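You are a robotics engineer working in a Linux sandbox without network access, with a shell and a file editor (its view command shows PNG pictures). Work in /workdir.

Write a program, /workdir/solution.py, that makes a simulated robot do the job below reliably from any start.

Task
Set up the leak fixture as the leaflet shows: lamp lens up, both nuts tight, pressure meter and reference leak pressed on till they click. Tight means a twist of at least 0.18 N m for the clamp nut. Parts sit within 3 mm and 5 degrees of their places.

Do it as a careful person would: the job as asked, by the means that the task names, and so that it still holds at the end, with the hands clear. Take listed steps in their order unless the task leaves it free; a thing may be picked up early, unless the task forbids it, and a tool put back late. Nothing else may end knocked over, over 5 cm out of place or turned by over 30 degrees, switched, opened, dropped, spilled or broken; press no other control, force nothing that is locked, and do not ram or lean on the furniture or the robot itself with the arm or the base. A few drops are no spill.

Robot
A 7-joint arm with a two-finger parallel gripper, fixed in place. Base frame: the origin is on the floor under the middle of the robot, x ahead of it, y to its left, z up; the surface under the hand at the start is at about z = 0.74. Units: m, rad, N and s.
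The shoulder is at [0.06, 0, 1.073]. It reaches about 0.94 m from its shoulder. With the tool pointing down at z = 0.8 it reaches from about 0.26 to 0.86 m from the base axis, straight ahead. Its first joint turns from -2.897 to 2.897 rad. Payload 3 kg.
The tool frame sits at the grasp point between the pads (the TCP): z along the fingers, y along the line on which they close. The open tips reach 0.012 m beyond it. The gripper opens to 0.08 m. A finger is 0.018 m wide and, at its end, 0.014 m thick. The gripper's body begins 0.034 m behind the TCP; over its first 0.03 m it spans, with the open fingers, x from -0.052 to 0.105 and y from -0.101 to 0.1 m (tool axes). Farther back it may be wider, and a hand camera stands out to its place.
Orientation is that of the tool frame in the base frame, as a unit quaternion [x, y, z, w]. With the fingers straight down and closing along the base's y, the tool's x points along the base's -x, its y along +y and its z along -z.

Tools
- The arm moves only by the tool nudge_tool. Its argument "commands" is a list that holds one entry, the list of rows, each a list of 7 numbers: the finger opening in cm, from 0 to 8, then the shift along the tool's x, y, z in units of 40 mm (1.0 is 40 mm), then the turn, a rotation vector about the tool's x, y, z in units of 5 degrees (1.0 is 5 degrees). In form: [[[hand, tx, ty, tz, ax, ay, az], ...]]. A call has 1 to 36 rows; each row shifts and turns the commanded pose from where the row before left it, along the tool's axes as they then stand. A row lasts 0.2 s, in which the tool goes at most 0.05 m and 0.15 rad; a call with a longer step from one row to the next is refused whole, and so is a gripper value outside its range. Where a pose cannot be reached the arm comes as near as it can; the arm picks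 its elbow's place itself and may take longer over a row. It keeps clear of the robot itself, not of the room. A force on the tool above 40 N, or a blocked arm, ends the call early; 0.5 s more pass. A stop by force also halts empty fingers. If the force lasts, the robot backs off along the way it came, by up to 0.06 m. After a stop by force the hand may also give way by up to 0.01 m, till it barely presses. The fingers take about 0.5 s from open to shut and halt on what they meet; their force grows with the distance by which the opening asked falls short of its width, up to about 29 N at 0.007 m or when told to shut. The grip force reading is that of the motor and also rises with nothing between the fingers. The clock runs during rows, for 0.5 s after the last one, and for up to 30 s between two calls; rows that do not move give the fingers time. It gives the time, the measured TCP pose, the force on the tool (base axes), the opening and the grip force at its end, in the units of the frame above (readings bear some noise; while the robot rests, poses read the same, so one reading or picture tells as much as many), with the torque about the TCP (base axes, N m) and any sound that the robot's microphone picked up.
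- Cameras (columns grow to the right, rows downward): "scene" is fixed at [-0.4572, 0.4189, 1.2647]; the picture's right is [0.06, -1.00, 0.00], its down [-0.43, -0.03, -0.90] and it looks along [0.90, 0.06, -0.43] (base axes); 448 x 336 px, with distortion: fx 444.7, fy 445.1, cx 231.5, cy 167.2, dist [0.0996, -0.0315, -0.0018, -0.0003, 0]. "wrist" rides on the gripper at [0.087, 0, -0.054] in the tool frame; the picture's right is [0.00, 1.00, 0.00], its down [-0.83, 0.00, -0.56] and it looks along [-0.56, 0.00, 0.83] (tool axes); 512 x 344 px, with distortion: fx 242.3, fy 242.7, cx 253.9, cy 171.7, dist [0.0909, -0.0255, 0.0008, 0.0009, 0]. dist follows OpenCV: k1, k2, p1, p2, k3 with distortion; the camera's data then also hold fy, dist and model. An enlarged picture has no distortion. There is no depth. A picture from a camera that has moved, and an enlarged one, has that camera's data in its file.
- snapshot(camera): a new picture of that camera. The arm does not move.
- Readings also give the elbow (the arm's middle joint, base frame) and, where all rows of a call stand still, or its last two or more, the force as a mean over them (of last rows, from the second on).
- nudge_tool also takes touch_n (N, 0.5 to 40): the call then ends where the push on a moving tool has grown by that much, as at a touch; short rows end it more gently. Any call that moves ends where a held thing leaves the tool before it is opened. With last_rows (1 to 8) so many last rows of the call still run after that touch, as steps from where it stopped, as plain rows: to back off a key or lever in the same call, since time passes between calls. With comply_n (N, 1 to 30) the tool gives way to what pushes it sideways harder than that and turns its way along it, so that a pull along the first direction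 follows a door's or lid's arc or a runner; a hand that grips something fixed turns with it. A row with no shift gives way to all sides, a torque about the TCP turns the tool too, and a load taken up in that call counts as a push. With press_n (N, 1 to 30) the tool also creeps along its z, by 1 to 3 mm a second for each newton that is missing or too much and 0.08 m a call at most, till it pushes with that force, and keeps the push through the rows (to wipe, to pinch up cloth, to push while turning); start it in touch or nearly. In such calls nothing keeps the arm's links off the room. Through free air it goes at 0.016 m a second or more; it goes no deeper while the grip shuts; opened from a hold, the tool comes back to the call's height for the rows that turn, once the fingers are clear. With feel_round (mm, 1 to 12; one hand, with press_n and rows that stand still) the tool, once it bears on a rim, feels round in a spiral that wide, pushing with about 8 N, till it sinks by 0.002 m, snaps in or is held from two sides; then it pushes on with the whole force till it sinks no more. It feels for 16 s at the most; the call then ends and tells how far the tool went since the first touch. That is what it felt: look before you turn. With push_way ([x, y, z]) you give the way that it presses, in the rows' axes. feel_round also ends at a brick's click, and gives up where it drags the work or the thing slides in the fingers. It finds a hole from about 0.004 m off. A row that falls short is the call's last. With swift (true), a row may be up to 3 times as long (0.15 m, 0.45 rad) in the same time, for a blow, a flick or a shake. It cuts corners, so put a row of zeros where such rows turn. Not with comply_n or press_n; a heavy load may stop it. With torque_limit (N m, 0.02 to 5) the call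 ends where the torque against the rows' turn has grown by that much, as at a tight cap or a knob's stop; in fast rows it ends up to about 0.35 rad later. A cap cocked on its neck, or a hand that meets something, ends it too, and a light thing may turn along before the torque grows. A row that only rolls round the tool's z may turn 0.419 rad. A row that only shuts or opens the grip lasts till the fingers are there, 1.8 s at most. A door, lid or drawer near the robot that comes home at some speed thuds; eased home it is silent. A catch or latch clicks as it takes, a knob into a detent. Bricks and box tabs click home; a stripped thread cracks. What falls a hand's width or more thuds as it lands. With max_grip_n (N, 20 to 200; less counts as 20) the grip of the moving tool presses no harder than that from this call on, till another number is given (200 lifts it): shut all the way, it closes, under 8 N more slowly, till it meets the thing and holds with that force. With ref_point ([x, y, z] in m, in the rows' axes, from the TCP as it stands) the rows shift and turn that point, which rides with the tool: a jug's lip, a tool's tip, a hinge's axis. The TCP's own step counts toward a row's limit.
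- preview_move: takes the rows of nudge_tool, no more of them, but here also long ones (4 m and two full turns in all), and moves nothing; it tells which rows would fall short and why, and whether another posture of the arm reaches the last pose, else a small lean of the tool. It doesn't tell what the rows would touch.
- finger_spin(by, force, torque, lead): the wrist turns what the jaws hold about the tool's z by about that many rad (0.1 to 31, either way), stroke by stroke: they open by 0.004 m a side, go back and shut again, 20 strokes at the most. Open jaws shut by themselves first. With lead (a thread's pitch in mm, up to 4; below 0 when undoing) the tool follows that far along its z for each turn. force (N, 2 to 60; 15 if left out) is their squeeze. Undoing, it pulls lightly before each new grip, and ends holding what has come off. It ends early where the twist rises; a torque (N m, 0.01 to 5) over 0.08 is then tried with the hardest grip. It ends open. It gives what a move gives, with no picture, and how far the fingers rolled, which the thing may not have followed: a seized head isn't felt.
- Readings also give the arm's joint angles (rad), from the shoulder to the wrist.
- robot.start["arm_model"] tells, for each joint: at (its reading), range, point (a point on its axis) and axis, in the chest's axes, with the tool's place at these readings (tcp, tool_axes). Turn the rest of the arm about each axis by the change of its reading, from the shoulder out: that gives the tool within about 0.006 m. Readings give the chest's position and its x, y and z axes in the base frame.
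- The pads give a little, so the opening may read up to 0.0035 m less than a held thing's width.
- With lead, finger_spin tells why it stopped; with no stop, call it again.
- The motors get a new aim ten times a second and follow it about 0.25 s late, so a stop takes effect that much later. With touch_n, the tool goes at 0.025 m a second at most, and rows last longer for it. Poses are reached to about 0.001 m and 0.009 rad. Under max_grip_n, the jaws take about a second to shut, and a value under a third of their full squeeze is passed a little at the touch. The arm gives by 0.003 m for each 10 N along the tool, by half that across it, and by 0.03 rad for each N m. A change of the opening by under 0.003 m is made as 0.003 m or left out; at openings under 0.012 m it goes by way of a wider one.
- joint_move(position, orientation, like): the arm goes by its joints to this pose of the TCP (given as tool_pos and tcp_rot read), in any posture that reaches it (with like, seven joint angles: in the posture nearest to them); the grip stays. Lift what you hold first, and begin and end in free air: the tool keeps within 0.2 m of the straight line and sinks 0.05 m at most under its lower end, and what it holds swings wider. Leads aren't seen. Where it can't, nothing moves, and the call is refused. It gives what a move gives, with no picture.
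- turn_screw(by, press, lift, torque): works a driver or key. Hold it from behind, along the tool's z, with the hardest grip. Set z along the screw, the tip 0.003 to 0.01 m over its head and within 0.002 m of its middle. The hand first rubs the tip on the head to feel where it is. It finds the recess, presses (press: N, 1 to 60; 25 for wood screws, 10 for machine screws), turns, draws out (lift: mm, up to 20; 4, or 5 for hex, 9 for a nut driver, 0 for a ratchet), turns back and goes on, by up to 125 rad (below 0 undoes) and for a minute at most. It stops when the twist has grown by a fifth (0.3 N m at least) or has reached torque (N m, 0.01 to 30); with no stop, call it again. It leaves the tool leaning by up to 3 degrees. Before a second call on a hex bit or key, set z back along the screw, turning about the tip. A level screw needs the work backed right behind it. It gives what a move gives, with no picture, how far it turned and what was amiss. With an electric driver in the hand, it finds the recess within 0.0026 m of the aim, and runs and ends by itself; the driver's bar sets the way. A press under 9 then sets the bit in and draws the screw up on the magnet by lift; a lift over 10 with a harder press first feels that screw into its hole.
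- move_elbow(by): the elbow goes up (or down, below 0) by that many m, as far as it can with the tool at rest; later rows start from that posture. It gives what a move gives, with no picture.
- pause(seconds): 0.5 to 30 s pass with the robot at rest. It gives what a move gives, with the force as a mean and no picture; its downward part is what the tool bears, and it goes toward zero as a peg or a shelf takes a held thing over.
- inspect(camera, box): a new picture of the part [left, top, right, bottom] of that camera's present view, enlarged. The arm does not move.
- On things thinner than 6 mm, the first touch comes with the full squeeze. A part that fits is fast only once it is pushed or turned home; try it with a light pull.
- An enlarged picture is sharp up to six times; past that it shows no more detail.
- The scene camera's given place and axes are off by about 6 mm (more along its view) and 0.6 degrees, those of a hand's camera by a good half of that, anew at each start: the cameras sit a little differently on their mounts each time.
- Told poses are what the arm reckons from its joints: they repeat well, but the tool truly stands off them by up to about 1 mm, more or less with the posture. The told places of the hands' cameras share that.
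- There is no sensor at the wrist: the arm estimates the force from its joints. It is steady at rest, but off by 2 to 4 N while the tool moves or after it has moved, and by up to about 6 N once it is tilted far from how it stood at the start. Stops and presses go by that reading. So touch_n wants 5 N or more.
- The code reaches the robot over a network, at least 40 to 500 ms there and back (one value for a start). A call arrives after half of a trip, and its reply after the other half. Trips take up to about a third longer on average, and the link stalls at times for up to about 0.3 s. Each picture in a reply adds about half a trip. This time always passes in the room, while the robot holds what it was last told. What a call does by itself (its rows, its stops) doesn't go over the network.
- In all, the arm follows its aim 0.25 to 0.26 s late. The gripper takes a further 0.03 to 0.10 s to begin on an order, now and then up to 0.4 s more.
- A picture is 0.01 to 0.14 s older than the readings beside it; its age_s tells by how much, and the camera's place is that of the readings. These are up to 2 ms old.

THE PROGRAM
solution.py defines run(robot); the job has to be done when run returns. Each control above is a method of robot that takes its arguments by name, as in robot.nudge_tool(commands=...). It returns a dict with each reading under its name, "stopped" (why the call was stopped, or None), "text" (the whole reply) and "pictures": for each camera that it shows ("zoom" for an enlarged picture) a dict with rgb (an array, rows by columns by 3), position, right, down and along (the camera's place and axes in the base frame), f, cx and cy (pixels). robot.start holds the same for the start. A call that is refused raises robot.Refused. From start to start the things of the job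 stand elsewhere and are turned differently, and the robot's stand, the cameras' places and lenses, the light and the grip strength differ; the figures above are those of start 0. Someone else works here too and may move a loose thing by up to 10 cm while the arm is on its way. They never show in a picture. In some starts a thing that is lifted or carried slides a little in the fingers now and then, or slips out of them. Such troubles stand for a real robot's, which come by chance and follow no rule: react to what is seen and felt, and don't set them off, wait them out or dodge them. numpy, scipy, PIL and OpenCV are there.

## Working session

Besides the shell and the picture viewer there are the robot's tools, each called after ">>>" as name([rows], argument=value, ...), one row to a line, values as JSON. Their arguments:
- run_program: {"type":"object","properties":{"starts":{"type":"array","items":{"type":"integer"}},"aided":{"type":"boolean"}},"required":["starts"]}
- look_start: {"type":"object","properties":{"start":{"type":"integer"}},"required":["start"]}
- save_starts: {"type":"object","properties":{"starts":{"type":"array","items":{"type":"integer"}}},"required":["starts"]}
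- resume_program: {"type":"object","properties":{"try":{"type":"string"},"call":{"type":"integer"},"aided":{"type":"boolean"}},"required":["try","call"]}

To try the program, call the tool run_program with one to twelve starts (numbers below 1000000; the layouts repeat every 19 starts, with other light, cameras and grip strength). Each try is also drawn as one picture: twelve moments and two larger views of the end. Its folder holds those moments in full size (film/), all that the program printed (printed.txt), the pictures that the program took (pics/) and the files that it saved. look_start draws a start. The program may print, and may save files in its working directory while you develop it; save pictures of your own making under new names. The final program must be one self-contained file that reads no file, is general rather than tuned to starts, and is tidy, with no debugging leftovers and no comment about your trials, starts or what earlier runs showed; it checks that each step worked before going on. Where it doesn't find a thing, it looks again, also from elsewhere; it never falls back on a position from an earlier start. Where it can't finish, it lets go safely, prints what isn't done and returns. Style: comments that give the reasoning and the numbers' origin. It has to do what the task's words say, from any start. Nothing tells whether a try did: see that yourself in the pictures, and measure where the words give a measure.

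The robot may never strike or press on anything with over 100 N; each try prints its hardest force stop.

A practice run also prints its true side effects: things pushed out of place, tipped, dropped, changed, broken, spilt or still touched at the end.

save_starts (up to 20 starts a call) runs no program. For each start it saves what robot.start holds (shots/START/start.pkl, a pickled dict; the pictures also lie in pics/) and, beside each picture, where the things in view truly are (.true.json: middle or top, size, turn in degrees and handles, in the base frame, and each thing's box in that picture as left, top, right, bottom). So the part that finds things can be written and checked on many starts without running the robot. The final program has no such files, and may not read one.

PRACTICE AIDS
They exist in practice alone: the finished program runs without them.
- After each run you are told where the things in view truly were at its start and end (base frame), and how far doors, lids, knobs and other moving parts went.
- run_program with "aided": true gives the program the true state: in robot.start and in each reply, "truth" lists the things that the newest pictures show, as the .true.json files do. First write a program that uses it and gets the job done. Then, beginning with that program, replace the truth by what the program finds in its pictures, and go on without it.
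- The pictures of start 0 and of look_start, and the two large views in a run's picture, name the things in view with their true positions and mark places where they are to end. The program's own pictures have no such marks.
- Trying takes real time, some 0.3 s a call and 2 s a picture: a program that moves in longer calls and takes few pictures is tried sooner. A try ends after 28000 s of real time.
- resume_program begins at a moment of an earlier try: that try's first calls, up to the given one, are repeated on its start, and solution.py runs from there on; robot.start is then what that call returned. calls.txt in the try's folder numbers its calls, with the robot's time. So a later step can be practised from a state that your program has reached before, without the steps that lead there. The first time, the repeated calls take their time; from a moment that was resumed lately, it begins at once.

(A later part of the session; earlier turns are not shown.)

```bash
cd /workdir && cat src/e_arm.py src/g_plan.py
```

```text
# ---------------------------------------------------------------------------
# The arm.
# ---------------------------------------------------------------------------

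FINGERS_DOWN = np.diag([-1.0, 1.0, -1.0, 1.0])
PITCH = 1.25  # of the M8 studs
GIVE = 0.3  # mm per newton along the tool, half of it across (from the robot's description)


def hand(facing, pitch=0.0):
    """Fingers down, the camera looking toward a bearing; pitch swings the fingers that way and the camera down."""
    return turn(z=facing) @ turn(y=-pitch) @ FINGERS_DOWN


def raised(pose, height):
    return shift(z=height) @ pose


def joined(row):
    """The pose of a position, a lean and a bearing."""
    return shift(*row[:3]) @ turn(*row[3:6]) @ hand(row[6])


def lengths(steps):
    """Of steps in position, lean and bearing. A row may go 50 mm and 8.6 degrees; a degree counts as 4 mm."""
    swing = np.linalg.norm(steps[..., 3:6], axis=-1) + np.abs(steps[..., 6])
    return np.maximum(np.linalg.norm(steps[..., :3], axis=-1), 4 * swing)


class Trouble(Exception):
    """A step went wrong in a way that calls for looking again and starting it over."""


class Failure(Exception):
    """The job can't be finished."""


class Arm:
    def __init__(self, robot):
        self.robot = robot
        self.clicked = False
        self.read(robot.start)
        self.aim = self.pose  # rows add up on the commanded pose, not on the measured one
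        self.jaws = 80.0
        model = robot.start['arm_model']
        self.zero_pose, self.zero_joints = self.pose, np.array(model['at'])
        self.limits = np.array(model['range'])
        self.axes = unit(np.array(model['axis']))
        self.pivots = 1000 * (np.array(model['point']) + robot.start['chest position'])
        self.shoulder = self.pivots[0]
        self.lens = robot.start['pictures']['wrist']
        self.scene = robot.start['pictures']['scene']  #D
        self.camera = inv(self.pose) @ camera_pose(self.lens)  # as told, in the tool frame
        self.camera_samples = []
        self.mount = np.eye(4)  # from the told camera to the true one
        self.mount_doubt = 5.0

    def read(self, reply):
        self.pose = shift(*(1000 * np.array(reply['tool_pos'])))
        self.pose[:3, :3] = Rotation.from_quat(reply['tcp_rot']).as_matrix()
        self.joints = np.array(reply['joint angles'])
        self.opening = 1000 * reply['opening']
        self.force = np.array(reply['force'])
        self.clicked |= any(line.startswith('heard') and ('snap' in line or 'click' in line)
                            for line in reply.get('text', '').splitlines())
        self.reply = reply
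        return reply

    # -- kinematics

    def chain(self, joints):
        """The tool's pose, and each joint's pivot and axis, at these joint angles."""
        turns = Rotation.from_rotvec(self.axes * (joints - self.zero_joints)[:, None]).as_matrix()
        pose, pivots, axes = np.eye(4), [], []
        for rotation, pivot, axis in zip(turns, self.pivots, self.axes):
            pivots.append(pose[:3, :3] @ pivot + pose[:3, 3])
            axes.append(pose[:3, :3] @ axis)
            link = np.eye(4)
            link[:3, :3], link[:3, 3] = rotation, pivot - rotation @ pivot
            pose = pose @ link
        return pose @ self.zero_pose, np.array(pivots), np.array(axes)

    def outward(self, point):
        return bearing(point - self.shoulder)

    def radius(self, point):
        return np.linalg.norm((point - self.shoulder)[:2])

    def split(self, pose):
        """A tool pose as position, lean and bearing, the bearing counted the way that the last joint can turn."""
        across = np.cross(-UP, pose[:3, 2])
        lean = unit(across) * np.degrees(np.arctan2(np.linalg.norm(across), -pose[2, 2]))
        middle = self.outward(pose[:3, 3]) - np.degrees(self.limits[6].mean())
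        facing = middle + wrap(bearing(-(turn(*-lean) @ pose)[:3, 0]) - middle)
        return np.r_[pose[:3, 3], lean, facing]

    def posture(self, pose, margin=0.12):
        """Joint angles for a pose with the elbow up, or None if one is within `margin` rad of a limit."""
        out = self.outward(pose[:3, 3])
        joints = np.array([np.radians(out), 0.5, 0.0, 1.7, 0.0, 0.9, np.radians(out - self.split(pose)[6])])
        for _ in range(40):
            tool, pivots, axes = self.chain(joints)
            twist = Rotation.from_matrix(pose[:3, :3] @ tool[:3, :3].T).as_rotvec()
            error = np.r_[pose[:3, 3] - tool[:3, 3], 300 * twist]  # a radian weighs as 300 mm
            if np.linalg.norm(error) < 0.5:
                inside = (joints > self.limits[:, 0] + margin) & (joints < self.limits[:, 1] - margin)
                return joints if inside.all() else None
            slopes = np.hstack([np.cross(axes, tool[:3, 3] - pivots), 300 * axes]).T
            slopes[:, 2] *= 0.3  # spare the third joint, which swings the elbow sideways
            change = slopes.T @ np.linalg.solve(slopes @ slopes.T + 25 * np.eye(6), error)
            change[2] *= 0.3
            joints = joints + change / max(1.0, np.abs(change).max() / 0.4)
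            joints[3] = max(joints[3], 0.55)  # the elbow is straight at 0.47 rad and loses control near there
        return None

    # -- moving

    def between(self, start, goal, spacing):
        """Poses along the straight way between two, as `split` gives them; a degree counts as 4 mm."""
        a, b = self.split(start), self.split(goal)
        return np.linspace(a, b, int(lengths(b - a) / spacing) + 2)

    def nudge(self, poses, **options):
        """One call, a row for each pose. True if the tool got to the last one."""
        rows, last = [], self.aim
        for pose in poses:
            rows.append([self.jaws / 10, *(six_of(inv(last) @ pose) / [40, 40, 40, 5, 5, 5]).tolist()])
            last = pose
        reply = self.read(self.robot.nudge_tool(commands=[rows], **options))
        # The commanded pose is not told, and stops and presses shift it. Where the tool is farther
        # from its aim than friction and load explain, take the aim to be where the tool is.
        error = six_of(inv(last) @ self.pose)
        off, askew = np.linalg.norm(error[:3]) - GIVE * np.linalg.norm(self.force), np.linalg.norm(error[3:])
        self.aim = self.pose if reply['stopped'] or off > 1.2 or askew > 1.2 else last
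        if self.aim is not last: log('stop', error.round(1), self.force)  #D
        if 'left the tool' in (reply['stopped'] or ''):
            raise Trouble('it slipped out of the fingers')
        return not reply['stopped'] and off < 8 and askew < 4

    def follow(self, path, pace, **options):
        """Go along a path of `split` poses, at most `pace` mm a row, easing in and out."""
        along = np.r_[0, np.cumsum(lengths(np.diff(path, axis=0)))]
        count = int(1.3 * along[-1] / pace) + 1
        even = np.arange(1, count + 1) / count
        marks = along[-1] * (even - 0.3 * np.sin(2 * np.pi * even) / (2 * np.pi))
        poses = [joined(row) for row in np.transpose([np.interp(marks, along, column) for column in path.T])]
        return all(self.nudge(poses[k:k + 36], **options) for k in range(0, count, 36))

    def move(self, goal, pace=32.0, **options):
        return self.follow(self.between(self.aim, goal, 1e4), pace, **options)

    def unbend(self):
        """At full stretch the elbow may pass through straight, and rows can't bring it back from there."""
        if self.joints[3] < 0.52:
            goal = shift(*50 * (UP - heading(self.outward(self.pose[:3, 3])))) @ self.pose
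            like = self.posture(goal)
            self.read(self.robot.joint_move(position=(goal[:3, 3] / 1000).tolist(),
                                            orientation=Rotation.from_matrix(goal[:3, :3]).as_quat().tolist(),
                                            like=(self.joints if like is None else like).tolist()))
            self.aim = self.pose

    def line_up(self, goal, tolerance, tries):
        """Friction leaves the tool up to 1 mm off its aim, differently after each move. Aim past the
        goal by the error, till that is within the tolerances along the base's axes."""
        for _ in range(tries):
            self.look(self.pose[None, :3, 3])
            error = (goal - self.pose)[:3, 3]
            log('line_up', error.round(2))  #D
            if np.linalg.norm(error / tolerance) < 1:
                return
            self.move(shift(*error) @ self.aim)

    def press(self, newtons, distance):
        """Creep down by up to about this far till the tool pushes with a force, giving way sideways to what guides it."""
        for rows in (int(distance / 3) + 6, 8, 8):  # it goes some 3 mm a row
            self.nudge([self.aim] * rows, press_n=newtons, push_way=(-UP @ self.aim[:3, :3]).tolist(), comply_n=5)
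            if not self.reply['stopped']:  # the aim has crept on, and stays ahead by what the arm gives
                along = self.pose[:3, 2] * (self.pose[:3, 2] @ self.force)
                self.aim = shift(*-GIVE * (self.force + along) / 2) @ self.pose
            if self.force[2] > 0.7 * newtons:
                return

    def spin(self, torque):
        """Screw on with the fingers, following the thread. Gives how far they rolled, and whether the torque was reached."""
        reply = self.read(self.robot.finger_spin(by=31, force=15, torque=torque, lead=PITCH))
        self.aim, self.jaws = self.pose, self.opening
        return reply['fingers rolled'], 'rose to the torque' in (reply['stopped'] or '')

    def unload(self):
        """Take the aim back to where the tool stands, so that it doesn't spring forward when the jaws open."""
        self.move(self.pose, 8.0)

    def set_jaws(self, opening, **options):
        self.jaws = float(np.clip(opening, 0, 80))
        self.nudge([self.aim], **options)

    # -- looking

    def look(self, points=None):
        """A picture enlarged round these points, or the whole view. It also tells the tool's pose
        to 0.1 mm, which is finer than the readings do."""
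        size = np.array(self.lens['rgb'].shape[1::-1], float)
        middle, half = size / 2, size / 2
        if points is not None:
            local = apply(inv(self.pose @ self.camera @ self.mount), points)
            flat = local[:, :2] / np.maximum(local[:, 2:], 20.0)
            flat *= 1 + self.lens['dist'][0] * np.minimum(np.sum(flat ** 2, 1, keepdims=True), 1.0)
            pixels = np.clip(flat * self.lens['f'] + [self.lens['cx'], self.lens['cy']], 0, size)
            half = size / 2 * np.clip(np.max(np.ptp(pixels, axis=0) / size), 0.2, 1.0)
            middle = np.clip((pixels.min(0) + pixels.max(0)) / 2, half, size - half)
        box = np.clip(np.round([middle - half, middle + half]), 0, size).astype(int).ravel().tolist()
        data = self.robot.inspect(camera='wrist', box=box)['pictures']['zoom']
        if len(self.camera_samples) < 8:  # the readings' noise averages out of the camera's told place
            self.camera_samples.append(six_of(inv(self.pose) @ camera_pose(data)))
            self.camera = step(np.mean(self.camera_samples, 0))
        self.pose = camera_pose(data) @ inv(self.camera)
        picture = Picture(data, self.pose, self.opening)
        picture.correct(self.mount, self.mount_doubt)
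        return picture

    def calibrate(self):
        """Find how the camera sits on the hand from where it shows the fingers. True if they were clear to see."""
        pictures = []
        for _ in range(2):
            pictures.append(self.look(apply(self.pose, box_corners([[-9, -60, -24], [9, 60, 14]]))))
            pictures[-1].clear[:] = 1
        outline = finger_outline(self.opening)
        # The mount is said to be off by 3 to 4 mm and a third of a degree.
        x, score = solve(lambda eye: outline, pictures, lambda x: [inv(self.camera @ step(x))] * 2,
                         [4, 4, 4, 0.5, 0.5, 0.5], [9, 7, 5, 3, 2, 1, 0.6, 0.4, 0.4])
        if score > 0.75:
            self.mount, self.mount_doubt = step(x), 1.2
        return score > 0.75


# ---------------------------------------------------------------------------
# Choosing how to hold a part. The hand points straight down where it can, and
# leans to reach far, to stand up what lies, or to keep clear of something.
# ---------------------------------------------------------------------------

PAD = 8.0      # the pads bear from 5 to 11 mm beyond the TCP, and the tips touch at 13
SPARE = 14.0   # the jaws open this much wider than the part
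DRAG = 12.0    # the ring is drawn this far over the side of its rest, to make room for the inner finger
PITCHES = (0, 15, 25, -15, -25, -35, -45)  # beyond these the camera or the black box meets the mat


@dataclass(eq=False)
class Place:
    name: str
    kind: Kind
    seat: np.ndarray   # in the fixture's frame
    lead: float        # this far above that, the part first meets its guides
    play: float = 0.0  # the fingers may stop short by this much, for it slides home by itself


NUT_PLACES = (Place('nut on the blue side', NUT, shift(x=-POST_X, z=STUD_TOP - 9), 9.0),  # where the thread begins
              Place('nut on the red side', NUT, shift(x=POST_X, z=STUD_TOP - 9), 9.0))
PLACES = (Place('nest', NEST, shift(z=PLATE_TOP), DOWEL_TOP - PLATE_TOP),
          Place('seal ring', RING, shift(z=PLATE_TOP + NEST_DECK), NEST_TOP - NEST_DECK, 12.0),
          Place('lamp', LAMP, shift(z=PLATE_TOP + NEST_FLOOR), NEST_TOP - NEST_FLOOR, 10.0),
          Place('bell', BELL, shift(z=PLATE_TOP + NEST_DECK + RING_HEIGHT), 19.0),
          Place('bar', BAR, shift(z=BAR_SEAT), STUD_TOP - BAR_SEAT),
          *NUT_PLACES,
          Place('pressure meter', METER, shift(-PORT_X, PORT_Y, PORT_TOP), NIPPLE_TOP - PORT_TOP),
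          Place('reference leak', LEAK, shift(PORT_X, PORT_Y, PORT_TOP), NIPPLE_TOP - PORT_TOP))


@dataclass(eq=False)
class Grip:
    tool: np.ndarray
    hold: np.ndarray  # the part's pose in the tool frame, once the jaws have shut on it
    opening: float
    family: tuple     # the grips of a family differ only by a turn that leaves the part looking the same
    cost: float
    skew: float = 0.0
    drag: tuple = (0.0, 0.0, 0.0)  # the open fingers shift the part this far before they shut


def cheapest(options, judge):
    """Of pairs of cost and option, the one that costs least once `judge` has added to that."""
    winner, least = None, np.inf
    for cost, option in sorted(options, key=lambda pair: pair[0]):
        if cost >= least:
            break
        cost += judge(option)
        if cost < least:
            winner, least = option, cost
    return winner, least


def dip(pitch):
    """How far the lowest corner of the fingers lies under the middle between the pads."""
    return 5 * np.cos(np.radians(pitch)) + 9 * np.sin(np.radians(abs(pitch)))


def ring_grips(ring):
    """One finger inside the wall and one outside: deep, with the wall drawn over free air, or just by the tips.
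    Over free air the outer finger may also go lower than the inner one, which gives more reach."""
    for facing, side, pitch in itertools.product(range(0, 360, 15), (1, -1), PITCHES[:5]):
        wall = shift(*27.0 * side * hand(facing)[:3, 1])
        for height, roll, drag, cost in ((RING.waist, 0, DRAG, 0), (RING.waist, 12, DRAG, 8), (dip(pitch) + 0.6, 0, 0, 30)):
            square = ring.pose @ wall @ shift(z=height) @ hand(facing, pitch)  # the pads turn the wall square to them
            aside = drag * unit((square - ring.pose)[:3, 3] * [1, 1, 0])
            yield Grip(shift(*aside) @ square @ turn(x=side * roll) @ shift(z=-PAD), shift(z=PAD) @ inv(square) @ ring.pose,
                       13.0, (side, pitch, drag), cost + abs(pitch) / 3, drag=aside)


def grips_of(thing, table, awry):
    """The ways to take a part. With `awry`, also those in which the jaws turn it as they shut."""
    kind, quarters = thing.kind, round(tilt_of(thing.pose) / 90)
    frame = thing.pose @ shift(z=kind.waist) @ turn(y=-90 * quarters)
    floor = max(table, surround(thing.solids(), 0)[:, 2].min() + NEST_DECK * (kind is NEST and quarters == 0))
    is_oblong = kind is BAR or quarters == 1
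    most = (45 if kind is LEAK else 30) * (awry and is_oblong)
    for facing, pitch, skew in itertools.product((0, 180) if is_oblong else range(0, 360, 10), PITCHES,
                                                 range(-most, most + 1, 15)):
        opening = kind.width / np.cos(np.radians(skew)) + 18 * np.tan(np.radians(abs(skew))) + SPARE
        middle = raised(frame, max(0.0, floor + 1.7 + dip(pitch) - frame[2, 3]))
        attitude = hand(facing, pitch) @ shift(z=-PAD)
        if opening <= 80:
            yield Grip(middle @ turn(z=skew) @ attitude, inv(middle @ attitude) @ thing.pose, opening,
                       (pitch, facing % 180 if kind is NEST else facing * is_oblong), abs(pitch) / 3 + abs(skew) / 2, skew)


class Planner:
    def __init__(self, bench):
        self.bench, self.arm = bench, bench.arm
        self.tried = []  # the poses of earlier grips: one that has to be made again has not served

    def staleness(self, tool):
        changes = [six_of(inv(other) @ tool) for other in self.tried]
        return 15 * sum(np.linalg.norm(change[:3]) < 10 and np.linalg.norm(change[3:]) < 12 for change in changes)

    def twist(self, tool):
        """It costs a little to turn the hand away from the middle of the last joint's range."""
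        return abs(self.arm.split(tool)[6] - self.arm.outward(tool[:3, 3])) / 40

    def trouble(self, tool, thing, opening, play=0.0):
        """What a pose for taking or letting go costs in lack of room and in stretch."""
        joints = self.arm.posture(tool)
        room = -np.inf if joints is None else self.bench.room(tool, thing.kind.width, opening, thing, play)
        if room <= 5.5:
            return np.inf
        # With the elbow at 1 rad the arm has 25 mm of reach left, at 0.75 rad only 7 mm.
        return 15 - room + 30 * max(0.0, 1.0 - joints[3]) + 100 * max(0.0, 0.75 - joints[3])

    def delivery(self, thing, hold, place):
        """The turn about the upright with which a part so held best goes on its seat, or None, and its cost."""
        seat = raised(self.bench.seat(place), place.lead * (thing.kind is RING))
        others = self.bench.solids(but=thing)

        def judge(yaw):
            tool = seat @ turn(z=yaw) @ inv(hold)
            cost = self.trouble(tool, thing, thing.kind.width + 10, place.play)
            if cost == np.inf:
                return cost
            points = apply(raised(seat, place.lead), surround(thing.kind.solids, 0)[::5])
            return cost + 30 * hidden(points, (raised(tool, place.lead) @ self.arm.camera)[:3, 3], others).mean()

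        yaws = (0, 180) if thing.kind.period == 180 else range(0, 360, 8)
        return cheapest([(self.twist(seat @ turn(z=yaw) @ inv(hold)), yaw) for yaw in yaws], judge)

    def grip(self, thing, place=None):
        """The best way to take a part so that it can go straight to this place, or to take it at all."""
        deliveries = {}

        def judge(grip):
            if deliveries.get(grip.family) == np.inf:
                return np.inf
            cost = self.trouble(grip.tool, thing, grip.opening)
            if cost == np.inf or clearance(HAND, placed(thing.kind.solids, grip.hold), 5.0) < 5:
                return np.inf
            if grip.skew and clearance(placed(thing.kind.solids, grip.tool @ grip.hold),
                                       self.bench.solids(but=thing), 5.0) < 5:
                return np.inf
            if place is not None and grip.family not in deliveries:
                deliveries[grip.family] = self.delivery(thing, grip.hold, place)[1]
            return cost + deliveries.get(grip.family, 0.0)

        grips = ring_grips(thing) if thing.kind is RING else grips_of(thing, self.bench.table, place is None)
        return cheapest([(grip.cost + self.twist(grip.tool) + self.staleness(grip.tool), grip) for grip in grips], judge)

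    def draw(self, thing):
        """A pose with the shut fingertips on a part's top, and the shift that brings the part within reach."""
        out, others = self.arm.outward(thing.middle()), self.bench.solids(but=thing)
        top = np.r_[thing.middle()[:2], surround(thing.solids(), 0)[:, 2].max()] - 3 * heading(out)
        tools = [shift(*top + dip(pitch) * UP) @ hand(out + 180 * (pitch < 0) + aside, pitch) @ shift(z=-PAD)
                 for pitch in (25, 30, 35, -35, -45) for aside in (0, 8, -8, 15, -15, 22, -22)]
        tool = cheapest([(0, tool) for tool in tools], lambda tool: self.trouble(tool, thing, 0.0))[0]

        def judge(way):
            room = min(clearance(placed(thing.solids(), shift(*part * way)), others, 30.0) for part in (0.33, 0.67, 1))
            return 30 - room + self.trouble(shift(*way) @ tool, thing, 0.0) if room > 4 else np.inf

        ways = [-length * heading(out + aside) for length in (40, 60, 80, 100) for aside in range(-45, 46, 15)]
        way = None if tool is None else cheapest([(self.arm.radius(top + way) / 2, way) for way in ways], judge)[0]
        if way is None:
            raise Failure(f'the {thing.kind.name} is out of reach')
        return tool, way

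    def spare_spot(self, thing, hold, rest, place):
        """A pose on the bare mat in which the held part can be set down, and then taken as its place needs."""
        arm, bench, held = self.arm, self.bench, thing.pose
        size = max(solid.half.max() for solid in thing.kind.solids)
        disc = grid(size + 20, 10.0)
        out = arm.outward(bench.fixture[:3, 3])
        spots = [arm.shoulder * [1, 1, 0] + bench.table * UP + radius * heading(out + aside)
                 for radius in range(440, 701, 20) for aside in range(-40, 41, 3)]
        others = bench.solids(but=thing)
        spots = [spot for spot in spots if min(solid.distance(spot[None] + 10 * UP) for solid in others) > size + 45]
        # The way there is shorter, and lower, if it doesn't lead over the fixture.
        plate = placed(FIXTURE, bench.fixture)[0]
        spots.sort(key=lambda spot: np.linalg.norm(spot - held[:3, 3])
                   + 200 * (plate.distance(np.linspace(spot, np.r_[held[:2, 3], spot[2]], 20)) < size))

        def judge(pose):
            cost = self.trouble(pose @ inv(hold), thing, thing.kind.width + 10, max(place.play, 4.0))
            if cost < np.inf and (thing.kind.period >= 180 or tilt_of(rest) > 45):
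                thing.pose = pose
                cost += np.clip(self.grip(thing, place)[1] - 25, 0, 100)
                thing.pose = held
            return cost

        tried, best, least = [], None, np.inf
        for spot in spots:
            if len(tried) > 12 or least < 15:
                break
            if all(np.linalg.norm(spot - other) > 45 for other in tried) and bench.is_bare(spot + disc):
                tried.append(spot)
                poses = [shift(*spot) @ turn(z=yaw) @ rest for yaw in range(0, 360, 30)]
                pose, cost = cheapest([(self.twist(pose @ inv(hold)), pose) for pose in poses], judge)
                best, least = (pose, cost) if cost < least else (best, least)
        if best is None:
            raise Failure(f'there is no room to set the {thing.kind.name} down')
        return best
```

```bash
cd /workdir && cat src/h_job.py src/h_run.py src/y_debug.py src/z_drop.py src/z_t.py src/z_full.py src/z_dev.py build.sh
```

```text
# ---------------------------------------------------------------------------
# Taking parts and putting them in place.
# ---------------------------------------------------------------------------

HOVER = 60.0  # from this far above its grip, the camera sees a part whole, clear of the fingers
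TIGHT = 0.3   # N m: well over the 0.18 asked for, and under the 0.45 at which the fingers slip


class Hands:
    def __init__(self, bench):
        self.bench, self.arm, self.planner = bench, bench.arm, Planner(bench)
        self.thing = self.hold = None  # what is in the fingers, and its pose in the tool frame
        self.rest = None               # how that lay on the mat

    def install(self, place):
        """Fit the part that belongs in a place. False if it only had to be laid ready for that."""
        return self.fetch(place) and self.put_in(place)

    def is_holding(self):
        return self.thing is not None and self.arm.opening > self.thing.kind.width / 2

    def recover(self, place):
        """Get the hand empty and into the clear."""
        if self.is_holding():
            return self.lay_aside(place)
        if self.thing is not None:
            self.thing.pose = self.arm.pose @ self.hold
            self.bench.forget(self.thing)
            self.thing = self.hold = None
        self.arm.move(raised(self.arm.pose, 50), 12.0)
        self.arm.unbend()

    def withdraw(self):
        """End with an empty hand, well above the work. What is still held is lowered till it rests."""
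        arm, bench = self.arm, self.bench
        if self.is_holding():
            arm.move(raised(arm.pose, bench.table - arm.pose[2, 3]), 4.0, touch_n=6)
            self.let_go()
        arm.move(raised(arm.pose, 50), 12.0)
        arm.jaws = 80.0
        bench.travel(bench.station(arm.outward(arm.pose[:3, 3]), 420))

    # -- taking

    def fetch(self, place):
        """Take a part for a place. Where it lies badly for that, lay it elsewhere instead and return False."""
        things = self.bench.loose(place.kind)
        for goal in (place, None):
            grip, cost, thing = min(((*self.planner.grip(thing, goal), thing) for thing in things), key=lambda plan: plan[1])
            if grip is not None:
                dbg('plan', thing.kind.name, goal is not None, grip.family, grip.skew, round(cost), 'r', round(self.arm.radius(thing.middle())))  #D
                self.take(thing, grip)
                if goal is None:
                    self.lay_aside(place)
                return goal is not None
        self.draw_near(things[0])
        return False

    def draw_near(self, thing):
        """No grip reaches the part: press the shut fingertips on its top and draw it over the mat."""
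        arm, bench = self.arm, self.bench
        tool, way = self.planner.draw(thing)
        arm.jaws, planned = 0.0, thing.pose
        bench.travel(raised(tool, HOVER))
        bench.note(arm.look())
        if not bench.gauge(thing) or gap(thing.pose, planned) > 10:
            raise Trouble('it is not where it was')
        arm.move(raised(thing.pose @ inv(planned) @ tool, 6), 12.0)
        arm.press(8, 6)
        snap('drag0')  #D
        arm.nudge([shift(*part * way) @ arm.aim for part in np.linspace(0, 1, 21)[1:]], press_n=8,
                  push_way=(-UP @ arm.aim[:3, :3]).tolist())
        snap('drag1')  #D
        dbg('drawn', way.round(), arm.force, tail())  #D
        arm.aim = arm.pose
        arm.move(raised(arm.pose, HOVER), 12.0)
        thing.pose = shift(*way) @ thing.pose
        bench.gauge(thing)

    def take(self, thing, grip):
        arm, bench, kind = self.arm, self.bench, thing.kind
        planned, arm.jaws = thing.pose, grip.opening
        self.planner.tried.append(grip.tool)
        bench.travel(raised(grip.tool, HOVER))
        bench.note(arm.look())
        if not bench.gauge(thing):
            raise Trouble('it is not where it was')
        change = thing.pose @ inv(planned)
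        if kind.period < 180 and tilt_of(planned) < 45:  # round, or as good as: keep the hand's bearing
            change = shift(*(thing.pose - planned)[:3, 3])
        tool = change @ grip.tool
        error = six_of(inv(grip.tool) @ tool)
        if (np.linalg.norm(error[:3]) > 15 or np.linalg.norm(error[3:]) > 12
                or bench.room(tool, kind.width, grip.opening, thing, 6.0 * (kind is RING)) < 4):
            raise Trouble('it has to be taken another way')
        closed = change @ grip.tool @ grip.hold  # where it will be once the jaws have shut
        if kind is RING:
            self.straddle(tool, grip.drag, thing)
        else:
            self.descend(tool, thing)
        self.thing, self.rest, thing.rest = thing, thing.rest, None
        self.hold = inv(arm.pose) @ (closed if grip.skew or kind is RING else thing.pose)
        arm.clicked = False
        arm.set_jaws(0, max_grip_n=20 if kind is RING else 200)
        dbg('closed', round(arm.opening, 1), arm.reply['grip_force'], arm.force)  #D
        if abs(arm.opening + 0.7 - kind.width) > min(3.0, kind.width / 2):  # the pads give a little
            thing.rest, self.thing = self.rest, None
            arm.set_jaws(grip.opening)
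            raise Trouble('the fingers did not shut on it')
        arm.move(raised(arm.aim, 12), 6.0)
        if not self.gauge_hold():
            raise Trouble('it sits badly in the fingers')

    def descend(self, tool, thing):
        """Come down round a part, and centre on it by a last look."""
        arm = self.arm
        arm.move(raised(tool, 26), 16.0)
        if not arm.move(tool, 4.0, touch_n=8) and arm.pose[2, 3] > tool[2, 3] + 2.5:
            raise Trouble('the fingers met something')
        picture = arm.look(surround(thing.solids(), 8))
        outline = unhidden(thing.kind.outline, thing.pose, self.bench.solids(but=thing))
        pose, score = fit(outline, [picture], thing.pose, [2, 2, 0.5, 0, 0, 2 if thing.kind.period else 0])
        log('close', (pose - thing.pose)[:3, 3].round(2), six_of(inv(tool) @ arm.pose).round(2), round(score, 2))  #D
        if score > SURE:
            error = (tool - arm.pose + pose - thing.pose)[:3, 3]
            thing.pose = pose
            if abs(error @ tool[:3, 0]) > 1.5 or abs(error[2]) > 1.2:
                arm.move(shift(*error) @ arm.aim)
        elif score < SURE / 2 and thing.rest is not None:  # on the fixture, a nut may hide it
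            raise Trouble('it is not between the fingers')

    def straddle(self, tool, drag, ring):
        """Get a finger on each side of the ring's wall, draw that aside, and go deeper if there is room."""
        arm = self.arm
        start = shift(*-drag) @ tool
        inner = min((Solid(*box).at(start) for box in finger_boxes(13, 13)[::2]), key=lambda tip: gap(tip.pose, ring.pose))
        above = max(0.0, ring.pose[2, 3] + 1.5 - inner.points()[:, 2].min()) * drag.any()
        arm.move(raised(start, above + 8), 12.0)
        arm.line_up(raised(start, above + 8), [1.5, 1.5, 1.0], 2)
        arm.move(raised(arm.aim, -8), 2.0, touch_n=6)
        arm.move(shift(*drag) @ arm.aim, 4.0)
        arm.move(raised(arm.aim, -above), 1.5, touch_n=6)

    def gauge_hold(self):
        """Measure how the part sits in the fingers, where it may have slid and swung. False if that isn't clear."""
        arm, kind = self.arm, self.thing.kind
        picture = arm.look(surround(placed(kind.solids, arm.pose @ self.hold), 10))
        self.thing.pose = guess = arm.pose @ self.hold
        pads = arm.pose @ shift(z=PAD)
        best = SURE
        for swings, reach in (((0,), 1.5), (range(-20, 21, 4), 9.0)):
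            spins = range(-10, 10, 2) if kind is NUT else (0,)
            poses = [pads @ turn(y=swing) @ inv(pads) @ guess @ turn(z=spin) for swing in swings for spin in spins]
            pose = search(kind.outline, [picture], poses, grid(reach, reach / 9, pads[:3, 0], pads[:3, 2]), reach / 12)
            about = shift(*pose[:3, 3]) @ turn(*six_of(pads)[3:]) if kind is RING else pads
            pose, score = fit(kind.outline, [picture], pose, [2, 2, 2, 2, 3, 2 if kind.period else 0], 3.0, about)
            log('hold', (inv(arm.pose) @ pose)[:3, 3].round(2), six_of(inv(pads) @ pose @ inv(guess) @ pads).round(2), round(score, 2), round(arm.opening, 1))  #D
            if score > best:
                best, self.thing.pose, self.hold = score, pose, inv(arm.pose) @ pose
            if best > CERTAIN:
                break
        dbg('hold', round(best, 2), six_of(inv(pads) @ self.thing.pose @ inv(guess) @ pads).round(1)) if best < CERTAIN or np.abs(six_of(inv(pads) @ self.thing.pose @ inv(guess) @ pads)).max() > 2.5 else 0  #D
        return best > SURE

    # -- putting

    def carry(self, pose):
        self.bench.travel(pose @ inv(self.hold), placed(self.thing.kind.solids, self.hold), self.thing, 24.0)
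        return self.gauge_hold()

    def let_go(self):
        arm, thing = self.arm, self.thing
        arm.unload()
        thing.pose = arm.pose @ self.hold
        self.thing = self.hold = None
        arm.set_jaws(thing.kind.width + 10)
        arm.move(raised(arm.aim, 45), 12.0)

    def lay_aside(self, place):
        """Set the held part down on the mat."""
        arm, bench, thing = self.arm, self.bench, self.thing
        rest = UPRIGHT if self.rest is None or thing.kind is RING else self.rest
        pose = self.planner.spare_spot(thing, self.hold, rest, place)
        self.carry(raised(pose, FLOOR))
        bench.note(arm.look())
        if clearance(placed(thing.kind.solids, pose), bench.solids(but=thing), 20.0) < 20:
            raise Trouble('something has come in the way')
        arm.move(raised(pose, 9) @ inv(self.hold), 12.0)
        arm.move(raised(pose, -4) @ inv(self.hold), 2.0, touch_n=6)
        self.let_go()
        thing.pose, thing.rest = pose, rest
        bench.gauge(thing)

    def put_in(self, place):
        """Carry the held part over its place, measure both again there, fit it, and see that it sits right."""
        bench, thing = self.bench, self.thing
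        for _ in range(3):
            yaw = self.planner.delivery(thing, self.hold, place)[0]
            if yaw is None or not self.carry(raised(bench.seat(place) @ turn(z=yaw), place.lead + 14)):
                raise Trouble('it sits badly in the fingers')
            bench.gauge_fixture([2, 2, 1.5, 0.3, 0.3, 0.4])
            home = bench.seat(place) @ turn(z=yaw)
            if self.hook(place, home) if thing.kind is RING else self.insert(place, home):
                break
        else:
            raise Trouble('it does not go home')
        self.let_go()
        if not self.check(thing, bench.fixture @ place.seat @ turn(z=yaw)):
            raise Trouble('it does not sit right')
        thing.place = place
        return True

    def line_up(self, pose, tolerance, tries):
        tool = pose @ inv(self.hold)
        self.arm.move(tool, 6.0)
        self.arm.line_up(tool, [tolerance, tolerance, 2.0], tries)

    def insert(self, place, home):
        """Press the part home along its guides, whose tapers lead it in from 1.5 to 2.5 mm off. True if it got there."""
        arm, clicks = self.arm, place.kind in (METER, LEAK)
        self.line_up(raised(home, place.lead + 2), 0.7, 4)
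        log('free', arm.force)  #D
        arm.press(9 if place.kind is NUT else 12, place.lead + 2)
        self.gauge_hold()
        entered = self.thing.pose[2, 3] < home[2, 3] + (place.lead / 2 if clicks else place.play + 3.5)
        dbg('in', self.report(home), arm.force)  #D
        for newtons in (24, 30) if clicks and entered else ():  # the couplings click at 15 to 20 N
            if not arm.clicked:
                arm.press(newtons, 0)
                dbg('pressed', arm.force, arm.clicked)  #D
        return entered and (arm.clicked or not clicks)

    def hook(self, place, home):
        """The inner finger can't pass the collar's rim. So dip the ring's far side over the collar, come down till
        that finger touches the rim, draw the far side snug, and let the ring fall the rest of the way."""
        arm, toward = self.arm, turn(z=bearing((inv(self.hold) @ shift(z=PAD))[:3, 3]))
        lowest = min(Solid(*box).at(inv(self.hold)).points()[:, 2].min() for box in finger_boxes(4, 4)) - 1
        tilt = 4.0 - lowest  # a degree lowers the far side by a millimetre: it goes 4 mm under the fingertips
        tilted = home @ toward @ shift(x=-1.5) @ turn(y=-tilt) @ inv(toward)
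        self.line_up(raised(tilted, place.lead + tilt / 2 + 2.5), 0.7, 5)
        arm.move(raised(arm.aim, -9), 1.5, touch_n=6)
        arm.move(raised(shift(*2.7 * (home @ toward)[:3, 0]) @ arm.pose, 0.5), 1.0)
        self.gauge_hold()  #D
        dbg('hook', round(tilt, 1), self.report(home))  #D
        return True

    def check(self, thing, home):
        """Measure a part that has been let go. True if it sits well within what the task allows."""
        picture = self.arm.look(surround(placed(thing.kind.solids, home), 15))
        thing.pose, score = self.bench.refit(thing, picture, [home, thing.pose])
        dbg('PLACED', thing.kind.name, self.report(home, thing), round(score, 2))  #D
        if thing.kind in (METER, LEAK) and (score < SURE or np.linalg.norm((thing.pose - home)[:3, 3]) < 5):
            thing.pose = home  # its click has told that more surely than a picture can
            return True
        if score < 0.45:
            self.bench.forget(thing)
            return False
        error = six_of(inv(home) @ thing.pose)
        if thing.kind is NUT:  # it goes down till its thread bites
            error[2] /= 2
        return np.linalg.norm(error[:3]) < 2.4 and tilt_of(inv(home) @ thing.pose) < 4

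    def report(self, home, thing=None):  #D
        pose = (thing or self.thing).pose  #D
        facing = turn(z=self.arm.split(self.arm.pose)[6])  #D
        return np.r_[(pose - home)[:3, 3] @ facing[:3, :3], six_of(inv(facing) @ pose @ inv(home) @ facing)[3:]].round(1)  #D

    # -- screwing

    def tighten(self, place):
        """Run a nut down with the fingers and tighten it. True if it then bears on the bar."""
        arm, bench = self.arm, self.bench
        nut = next(thing for thing in bench.things if thing.place is place)
        stud = np.r_[place.seat[:2, 3], BAR_SEAT + 15.2]

        def grip():
            return shift(*apply(bench.fixture, stud)[:2], nut.pose[2, 3] + 19.5) @ hand(arm.outward(nut.middle()))

        arm.jaws = 42.0
        bench.travel(raised(grip(), 32))
        bench.gauge_fixture([2, 2, 1.5, 0.3, 0.3, 0.4])
        for _ in range(6):  # the thread takes six turns, a call about three
            arm.move(grip(), 5.0)
            arm.line_up(grip(), [0.7, 0.7, 1.5], 3)
            rolled, tight = arm.spin(TIGHT)
            nut.pose = raised(nut.pose, -rolled / (2 * np.pi) * PITCH)
            pose, score = bench.refit(nut, arm.look(surround(nut.solids(), 8)), [nut.pose])
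            nut.pose = pose if score > SURE else nut.pose
            height = nut.pose[2, 3] - apply(bench.fixture, stud)[2]
            dbg('spun', rolled, tight, round(height, 1), round(score, 2), tail())  #D
            if tight:
                break
        arm.move(raised(arm.aim, 40), 12.0)
        return tight and height < 1.5


# ---------------------------------------------------------------------------
# The job.
# ---------------------------------------------------------------------------

TRIES = 12


def steps_of(hands):
    """The leaflet's steps in their order: a name, the place it concerns, and a function that tells if it worked."""
    steps = [('find the base plate and the parts', None, hands.bench.explore)]
    for place in PLACES:
        steps.append((f'fit the {place.name}', place, partial(hands.install, place)))
        if place is NUT_PLACES[-1]:  # the second nut settles the bar, so the first is gone over again
            steps += [(f'{verb} the {nut.name}', nut, partial(hands.tighten, nut))
                      for verb, nut in zip(('tighten', 'tighten', 'retighten'), NUT_PLACES * 2)]
    return steps


def persist(hands, name, place, action):
    """Do a step, starting it over whenever something goes wrong."""
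    troubled = False
    for _ in range(TRIES):
        try:
            if troubled:
                hands.recover(place)
            troubled = False
            if action():
                return
        except (Trouble, hands.arm.robot.Refused) as trouble:
            print(f'{name}: {trouble}')
            dbg('TROUBLE', trouble)  #D
            troubled = True
    raise Failure(f'{TRIES} tries came to nothing')


def run(robot):
    hands = Hands(Bench(Arm(robot)))
    steps = steps_of(hands)
    try:
        while steps:
            persist(hands, *steps[0])
            steps.pop(0)
        print('The fixture is set up.')
    except Failure as failure:
        print(f'Stopped: {failure}. Not done: {"; ".join(name for name, _, _ in steps)}.')
    for _ in range(3):
        try:
            return hands.withdraw()
        except (Trouble, robot.Refused) as trouble:
            print(f'withdraw: {trouble}')


import pickle, time
_ARM=[]
def dbg(*a):
    with open('dbg.txt','a') as f: print('%6.1f'%(_ARM[0].reply['clock'] if _ARM else 0),*a,file=f)
    log(*a)
def log(*a):
    with open('log.txt','a') as f: print('%6.1f'%(_ARM[0].reply['clock'] if _ARM else 0),*a,file=f)
np.set_printoptions(suppress=True,linewidth=200)
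_init=Arm.__init__
def _init2(self,robot):
    _init(self,robot);_ARM[:]=[self]
Arm.__init__=_init2
_fit=fit;FITS=[]
def fit(outline,pictures,pose,*a,**k):
    r=_fit(outline,pictures,pose,*a,**k)
    if outline is not leaflet_outline:
        p=pictures[0]
        FITS.append(dict(p=dict(p.__dict__,rgb=p.rgb.astype(np.uint8)),outline=outline.__name__ if outline.__name__!='seen' else [c.cell_contents.__name__ for c in outline.__closure__ if callable(c.cell_contents)][0],start=pose,pose=r[0],score=r[1],clock=_ARM[0].reply['clock'],args=a))
    return r
def dump(**k):
    pickle.dump(dict(fits=FITS,**k),open('log.pkl','wb'))
def snap(name,box=((-45,-60,-10),(45,60,45))):
    arm=_ARM[0];p=arm.look(apply(arm.pose,box_corners(box)) if box else None)
    FITS.append(dict(p=dict(p.__dict__,rgb=p.rgb.astype(np.uint8)),outline=None,name=name,pose=None,score=0,clock=arm.reply['clock']))
def scene(name,size=90):
    arm=_ARM[0];d=arm.scene;c=apply(inv(camera_pose(d)),arm.pose[:3,3]);u=c[:2]/c[2]*d['f']+[d['cx'],d['cy']]
    u=np.clip(u,[size/2,size*3/8],[448-size/2,336-size*3/8]);h=np.array([size/2,size*3/8])
    p=Picture(arm.robot.inspect(camera='scene',box=np.r_[u-h,u+h].round().astype(int).tolist())['pictures']['zoom'])
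    FITS.append(dict(p=dict(p.__dict__,rgb=p.rgb.astype(np.uint8)),outline=None,name=name,pose=None,score=0,clock=arm.reply['clock']))
def tail(reply=None):
    t=(reply or _ARM[0].reply)['text'].split('chest axes')[-1].split('\n',1)
    return ' | '.join(l for l in t[1].split('\n') if not l.startswith('stops so far')) if len(t)>1 else ''
class Counter:
    def __init__(s,robot,n=0): s._r=robot;s.n=n;s.start=robot.start;s.Refused=robot.Refused
    def __getattr__(s,name):
        f=getattr(s._r,name)
        def call(**k):
            s.n+=1
            r=f(**k)
            if name!='inspect': log('#%d'%s.n,name,{a:b for a,b in k.items() if a!='commands'},len(k['commands'][0]) if 'commands' in k else '','->',r.get('clock'),r.get('opening'),r.get('grip_force'),r.get('force'),r.get('torque'),'q4',r.get('joint angles',[0]*7)[3],tail(r))
            return r
        return call
class _P(pickle.Pickler):
    def persistent_id(s,o):
        if isinstance(o,Counter): return ('robot',0)
        if isinstance(o,Kind): return ('kind',KINDS.index(o))
        if isinstance(o,Place): return ('place',PLACES.index(o))
        if isinstance(o,type) and globals().get(o.__name__) is o and o.__module__==__name__: return ('class',o.__name__)
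def checkpoint(name,obj):
    n=_ARM[0].robot.n
    with open(f'cp_{name}.pkl','wb') as f: _P(f).dump((n,obj))
    log('CHECKPOINT',name,n)
def restore(robot,path):
    r=Counter(robot)
    class U(pickle.Unpickler):
        def persistent_load(s,p): return {'robot':lambda k:r,'kind':lambda k:KINDS[k],'place':lambda k:PLACES[k],'class':lambda k:globals()[k]}[p[0]](p[1])
    r.n,obj=U(open('/workdir/runs/'+path,'rb')).load()
    _ARM[:]=[obj.arm]
    return obj
_persist=persist
SPIN=True
def persist(hands,name,place,action):
    names=[s[0] for s in steps_of(hands)]
    if 'tighten' in name and not SPIN: return
    checkpoint(str(names.index(name)),hands)
    _persist(hands,name,place,action)
def steps(hands,first,last=99):
    try:
        for s in steps_of(hands)[first:last]: persist(hands,*s)
    except Failure as f: print('FAILURE',f)
_run=run


def run(robot):
    r=Counter(robot);hands=Hands(Bench(Arm(r)));bench,arm,P=hands.bench,hands.arm,hands.planner
    seed=int(abs(robot.start['pictures']['wrist']['f'])*1000);rng=np.random.default_rng(seed)
    forced=1
    names={NUT:'clamp nut',METER:'pressure meter',LAMP:'deck lamp',BELL:'test bell',BAR:'clamp bar',LEAK:'reference leak',NEST:'nylon nest'}
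    last={}
    f0=r._r.inspect
    class Spy:
        def __getattr__(s,n): return getattr(robot,n)
        def inspect(s,**k):
            a=robot.inspect(**k);last['truth']=a.get('truth');return a
    r._r=Spy()
    def keep(name,p,t): FITS.append(dict(p=dict(p.__dict__,rgb=p.rgb.astype(np.uint8)),outline=None,name=name,pose=None,score=0,clock=arm.reply['clock'],truth=t,table=bench.table))
    try:
        bench.explore()
        for thing in [t for k in (METER,NUT,LAMP,BELL) for t in bench.things if t.kind is k]:
            kind=thing.kind;place=[p for p in PLACES if p.kind is kind][0]
            try:
                grip=P.grip(thing)[0]
                if forced and kind is not BAR:
                    grip=cheapest([(P.twist(g.tool),g) for g in grips_of(thing,bench.table,False) if g.family[0]==25],lambda g:P.trouble(g.tool,thing,g.opening))[0] or grip
                if grip is None: continue
                hands.take(thing,grip)
                pose=P.spare_spot(thing,hands.hold,UPRIGHT,place)
                tool=raised(pose,FLOOR+rng.uniform(0,25))@inv(hands.hold);way=heading(rng.uniform(0,360))
                if forced and kind is not BAR:
                    tool=shift(*pose[:2,3],bench.table+90)@hand(arm.outward(pose[:3,3]),rng.choice([-60,-80,-90,-95]))
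                    bench.travel(tool,placed(kind.solids,hands.hold),thing);arm.set_jaws(80)
                else:
                    bench.travel(shift(*-70*way)@tool,placed(kind.solids,hands.hold),thing)
                    d=(way@arm.aim[:3,:3])*24/40
                    arm.read(r.nudge_tool(commands=[[[0 if k<2 else 8,*d.tolist(),0,0,0] for k in range(5)]]));arm.aim=arm.pose
            except (Trouble,Failure) as e:
                print(kind.name,e)
                if hands.thing is None: arm.move(raised(arm.pose,50));continue
                pose=arm.pose@hands.hold
            hands.thing=hands.hold=None;arm.jaws=80.
            arm.move(raised(arm.pose,30));thing.pose=shift(*pose[:2,3],bench.table);thing.rest=UPRIGHT
            p=pose[:3,3]
            bench.travel(bench.station(arm.outward(p),np.clip(arm.radius(p)-130,380,620),340))
            wide=arm.look();T=[t for t in last['truth'] if t['name']==names[kind]]
            if not T: print('lost',kind.name);continue
            t=min(T,key=lambda t:np.linalg.norm(1000*np.array(t['centre'])-p));c=np.r_[1000*np.array(t['centre'][:2]),bench.table]
            print(kind.name,'went',np.linalg.norm((c-p)[:2]).round(),t['centre'][2])
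            thing.pose=shift(*c);keep('wide '+kind.name,wide,t)
            size=max(s.half.max() for s in kind.solids)+28
            keep('far '+kind.name,arm.look(c+box_corners([[-size,-size,0],[size,size,35]])),t)
            for aside,pitch,h in ((rng.uniform(-60,0),0,85),(rng.uniform(50,110),25,80)):
                tool=shift(*c+h*UP)@hand(arm.outward(c)+aside,pitch)
                if arm.posture(tool) is not None and bench.room(tool,80,80,thing)>10:
                    bench.travel(tool);keep('near '+kind.name,arm.look(c+box_corners([[-size+14,-size+14,0],[size-14,size-14,40]])),t)
    finally: dump()


def run(robot):
    hands=restore(robot,'033_start37/cp_5.pkl');arm=hands.arm
    arm.read(robot.start);arm.aim=arm.pose;arm.jaws=0
    print(arm.joints,arm.pose[:3,3])
    arm.move(raised(arm.pose,50),12.)
    print(arm.joints,arm.pose[:3,3])
    arm.unbend()
    print(arm.joints,arm.pose[:3,3],arm.reply['text'][-300:])
    steps(hands,5,6)
    dump()


def run(robot):
    try: _run(Counter(robot))
    finally: dump()


SPIN=False
def run(robot):
    try: _run(Counter(robot))
    finally: dump()
#!/bin/bash
# build.sh [dev file]  : with a dev file, keeps the debug lines
cd /workdir
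if [ -n "$1" ]; then cat src/[a-h]*.py src/y_debug.py src/$1 > solution.py
else cat src/[a-h]*.py | grep -v '#D$' > solution.py; fi
python3 -m py_compile solution.py
```

```bash
cd /workdir && cat tmp/tumb.py tmp/ed.py off.py show.py; ls tmp | head -100
```

```text
exec(open('/workdir/off.py').read())
D=pickle.load(open('/workdir/tmp/drops.pkl','rb'))
K={k.name:k for k in KINDS}
def toppled(tilt,middle,height): return shift(z=height)@turn(y=tilt)@shift(z=-middle)
R={NUT:{38:toppled(38,10,13),90:toppled(90,10,16),180:toppled(180,10,10)},METER:{71:toppled(71,19.5,16.6),180:toppled(180,19.5,19.5)},LAMP:{90:toppled(90,17,21),180:toppled(180,17,17)},BELL:{90:toppled(90,15,29),180:toppled(180,15,11)}}
def true_fit(d,j):
    kind=K[d['kind']];t=d['truth'];p=unpack(d['pics'][j]);c=np.r_[1000*np.array(t['centre'][:2]),d['table']]
    rest=R[kind][t['tilt']]
    yaws=np.arange(0,360,10) if t['tilt']<180 else np.arange(0,20,4) if kind is NUT else [0]
    spins=(0,7,14) if kind is NUT and t['tilt']<180 else (0,)
    pose=search(kind.outline,[p],[shift(*c)@turn(z=y)@rest@turn(z=s) for y in yaws for s in spins],grid(8,2.))
    pose,score=fit(kind.outline,[p],pose,[3,3,3,3,3,5],2.,pose@shift(z=10))
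    return kind,p,pose,score
if __name__=='__main__':
    ims=[]
    for k,d in enumerate(D):
        if d['kind'] in sys.argv[1].split(',') and d['truth']['tilt'] in R[K[d['kind']]]:
            for j in range(len(d['pics'])):
                kind,p,pose,score=true_fit(d,j);print(f'{k}:{j} t{d["truth"]["tilt"]} {score:.2f}',end=' | ')
                if len(sys.argv)>2 and f'{k}:{j}' in sys.argv[2].split(','):
                    im=overlay(p,kind.outline,pose,1.2)[40:380,137:477].copy();cv2.putText(im,f'{k}:{j} {score:.2f}',(2,12),0,.45,(255,255,0),1);ims.append(im)
    if ims: save('/workdir/tmp/a.png',tile(ims,4))
def sub(f,a,b,n=1):
    f='/workdir/src/'+f;s=open(f).read(); assert s.count(a)>=1,(f,a); assert n!=1 or s.count(a)==1,(f,a,s.count(a)); open(f,'w').write(s.replace(a,b))
def redo(f,start,end,new):
    f='/workdir/src/'+f;s=open(f).read();assert s.count(start)==1,(start,s.count(start));i=s.index(start);j=s.index(end,i+len(start)) if end else len(s);open(f,'w').write(s[:i]+new+s[j:])
import pickle,glob,sys
for f in ['a_geom','b_shapes','b_solids','c_fit','d_find','e_arm','f_bench','g_plan']: exec(open(f'/workdir/src/{f}.py').read())
from lib import tile,save
np.set_printoptions(suppress=True,linewidth=200)
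def unpack(d):
    p=Picture.__new__(Picture);p.__dict__.update(d);p.rgb=p.rgb.astype(np.float32);return p
def overlay(p,outline,pose,k=1.5,im=None):
    if im is None:
        im=p.rgb.copy();im[p.clear==0]*=.75;im=cv2.resize(im.astype(np.uint8),None,fx=k,fy=k,interpolation=cv2.INTER_CUBIC)
    e=p.edges(outline,inv(p.camera)@pose,.6) if outline else None
    if e:
        _,px,n,off,hit,sc=e
        for u,o,h in zip(px,off,hit): cv2.circle(im,tuple(np.round((u+.5)*k-.5).astype(int).tolist()),1,(0,255,0) if h and abs(o)<max(1,.35*sc) else (255,0,255),-1)
    return im
def survey_log(st):
    L=pickle.load(open(glob.glob(f'/workdir/runs/01[01]_start{st}/log.pkl')[0],'rb'))
    L['survey']=[unpack(d) for d in L['survey']];L['first']=unpack(L['first']);return L
import json
def truth_of(st):
    T={}
    for f in glob.glob(f'/workdir/shots/{st%19}/pics/*.true.json'):
        for t in json.load(open(f))['things']: T[(t['name'],tuple(t['centre']))]=t
    for t in survey_log(st%19)['truth']: T[(t['name'],tuple(t['centre']))]=t
    return list(T.values())
def tpose(t):
    return shift(1000*t['centre'][0],1000*t['centre'][1],740+(13.4 if t['name']=='seal ring' else 0))@turn(z=t['yaw'])
def dbg(*a): pass
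def log(*a): pass
NAMES={'nylon nest':NEST,'seal ring':RING,'deck lamp':LAMP,'test bell':BELL,'clamp bar':BAR,'clamp nut':NUT,'pressure meter':METER,'reference leak':LEAK}
def true_bench(st):
    L=survey_log(st)
    class R: start=L['start']
    b=Bench(Arm(R));b.fixture=L['F'];b.table=L['F'][2,3];b.leaflet=spot_leaflet(L['survey'],L['F'])[0]
    for t in truth_of(st):
        P=shift(1000*t['centre'][0],1000*t['centre'][1],b.table)@turn(z=t['yaw'])
        if t['name']=='seal rest': b.rest=P
        k=NAMES.get(t['name'])
        if k and not any(x.kind is k and gap(x.pose@inv(x.rest),P)<8 for x in b.things): b.things.append(Thing(k,P@k.rests[0],k.rests[0]))
    return b
import sys
exec(open('/workdir/off.py').read())
run=sys.argv[1];L=pickle.load(open(f'/workdir/runs/{run}/log.pkl','rb'));Fs=L['fits']
if len(sys.argv)==2:
    print(' | '.join(f"{i} {f['clock']} {(f['outline'] or f['name']).replace('_outline','')} {f['score']:.2f}" for i,f in enumerate(Fs)))
else:
    ims=[];idx=[int(a) for a in sys.argv[2].split(',')];k=float(sys.argv[3]) if len(sys.argv)>3 else 1;n=int(sys.argv[4]) if len(sys.argv)>4 else 3
    for i in idx:
        f=Fs[i];p=unpack(f['p']);im=overlay(p,globals().get(f['outline']) if f['outline'] else None,f['pose'],k);cv2.putText(im,f"{i} {f['score']:.2f}",(4,16),0,.5,(255,255,0),1);ims.append(im)
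    save('/workdir/tmp/a.png',tile(ims,n))
S.png
W.png
a.png
b.png
c1.py
c1_006_start12.png
c1_006_start9.png
c2.py
c3.py
c4.py
c5.py
cal9.pkl
d1.py
d18.py
d2.py
drops.pkl
drops.py
ed.py
fedges.pkl
fing.pkl
m7.py
m8.py
mkset.py
pick.py
plans.py
refit.py
t.py
tumb.py
x9.pkl
z.py
z_ring.py
z_seq.py
```

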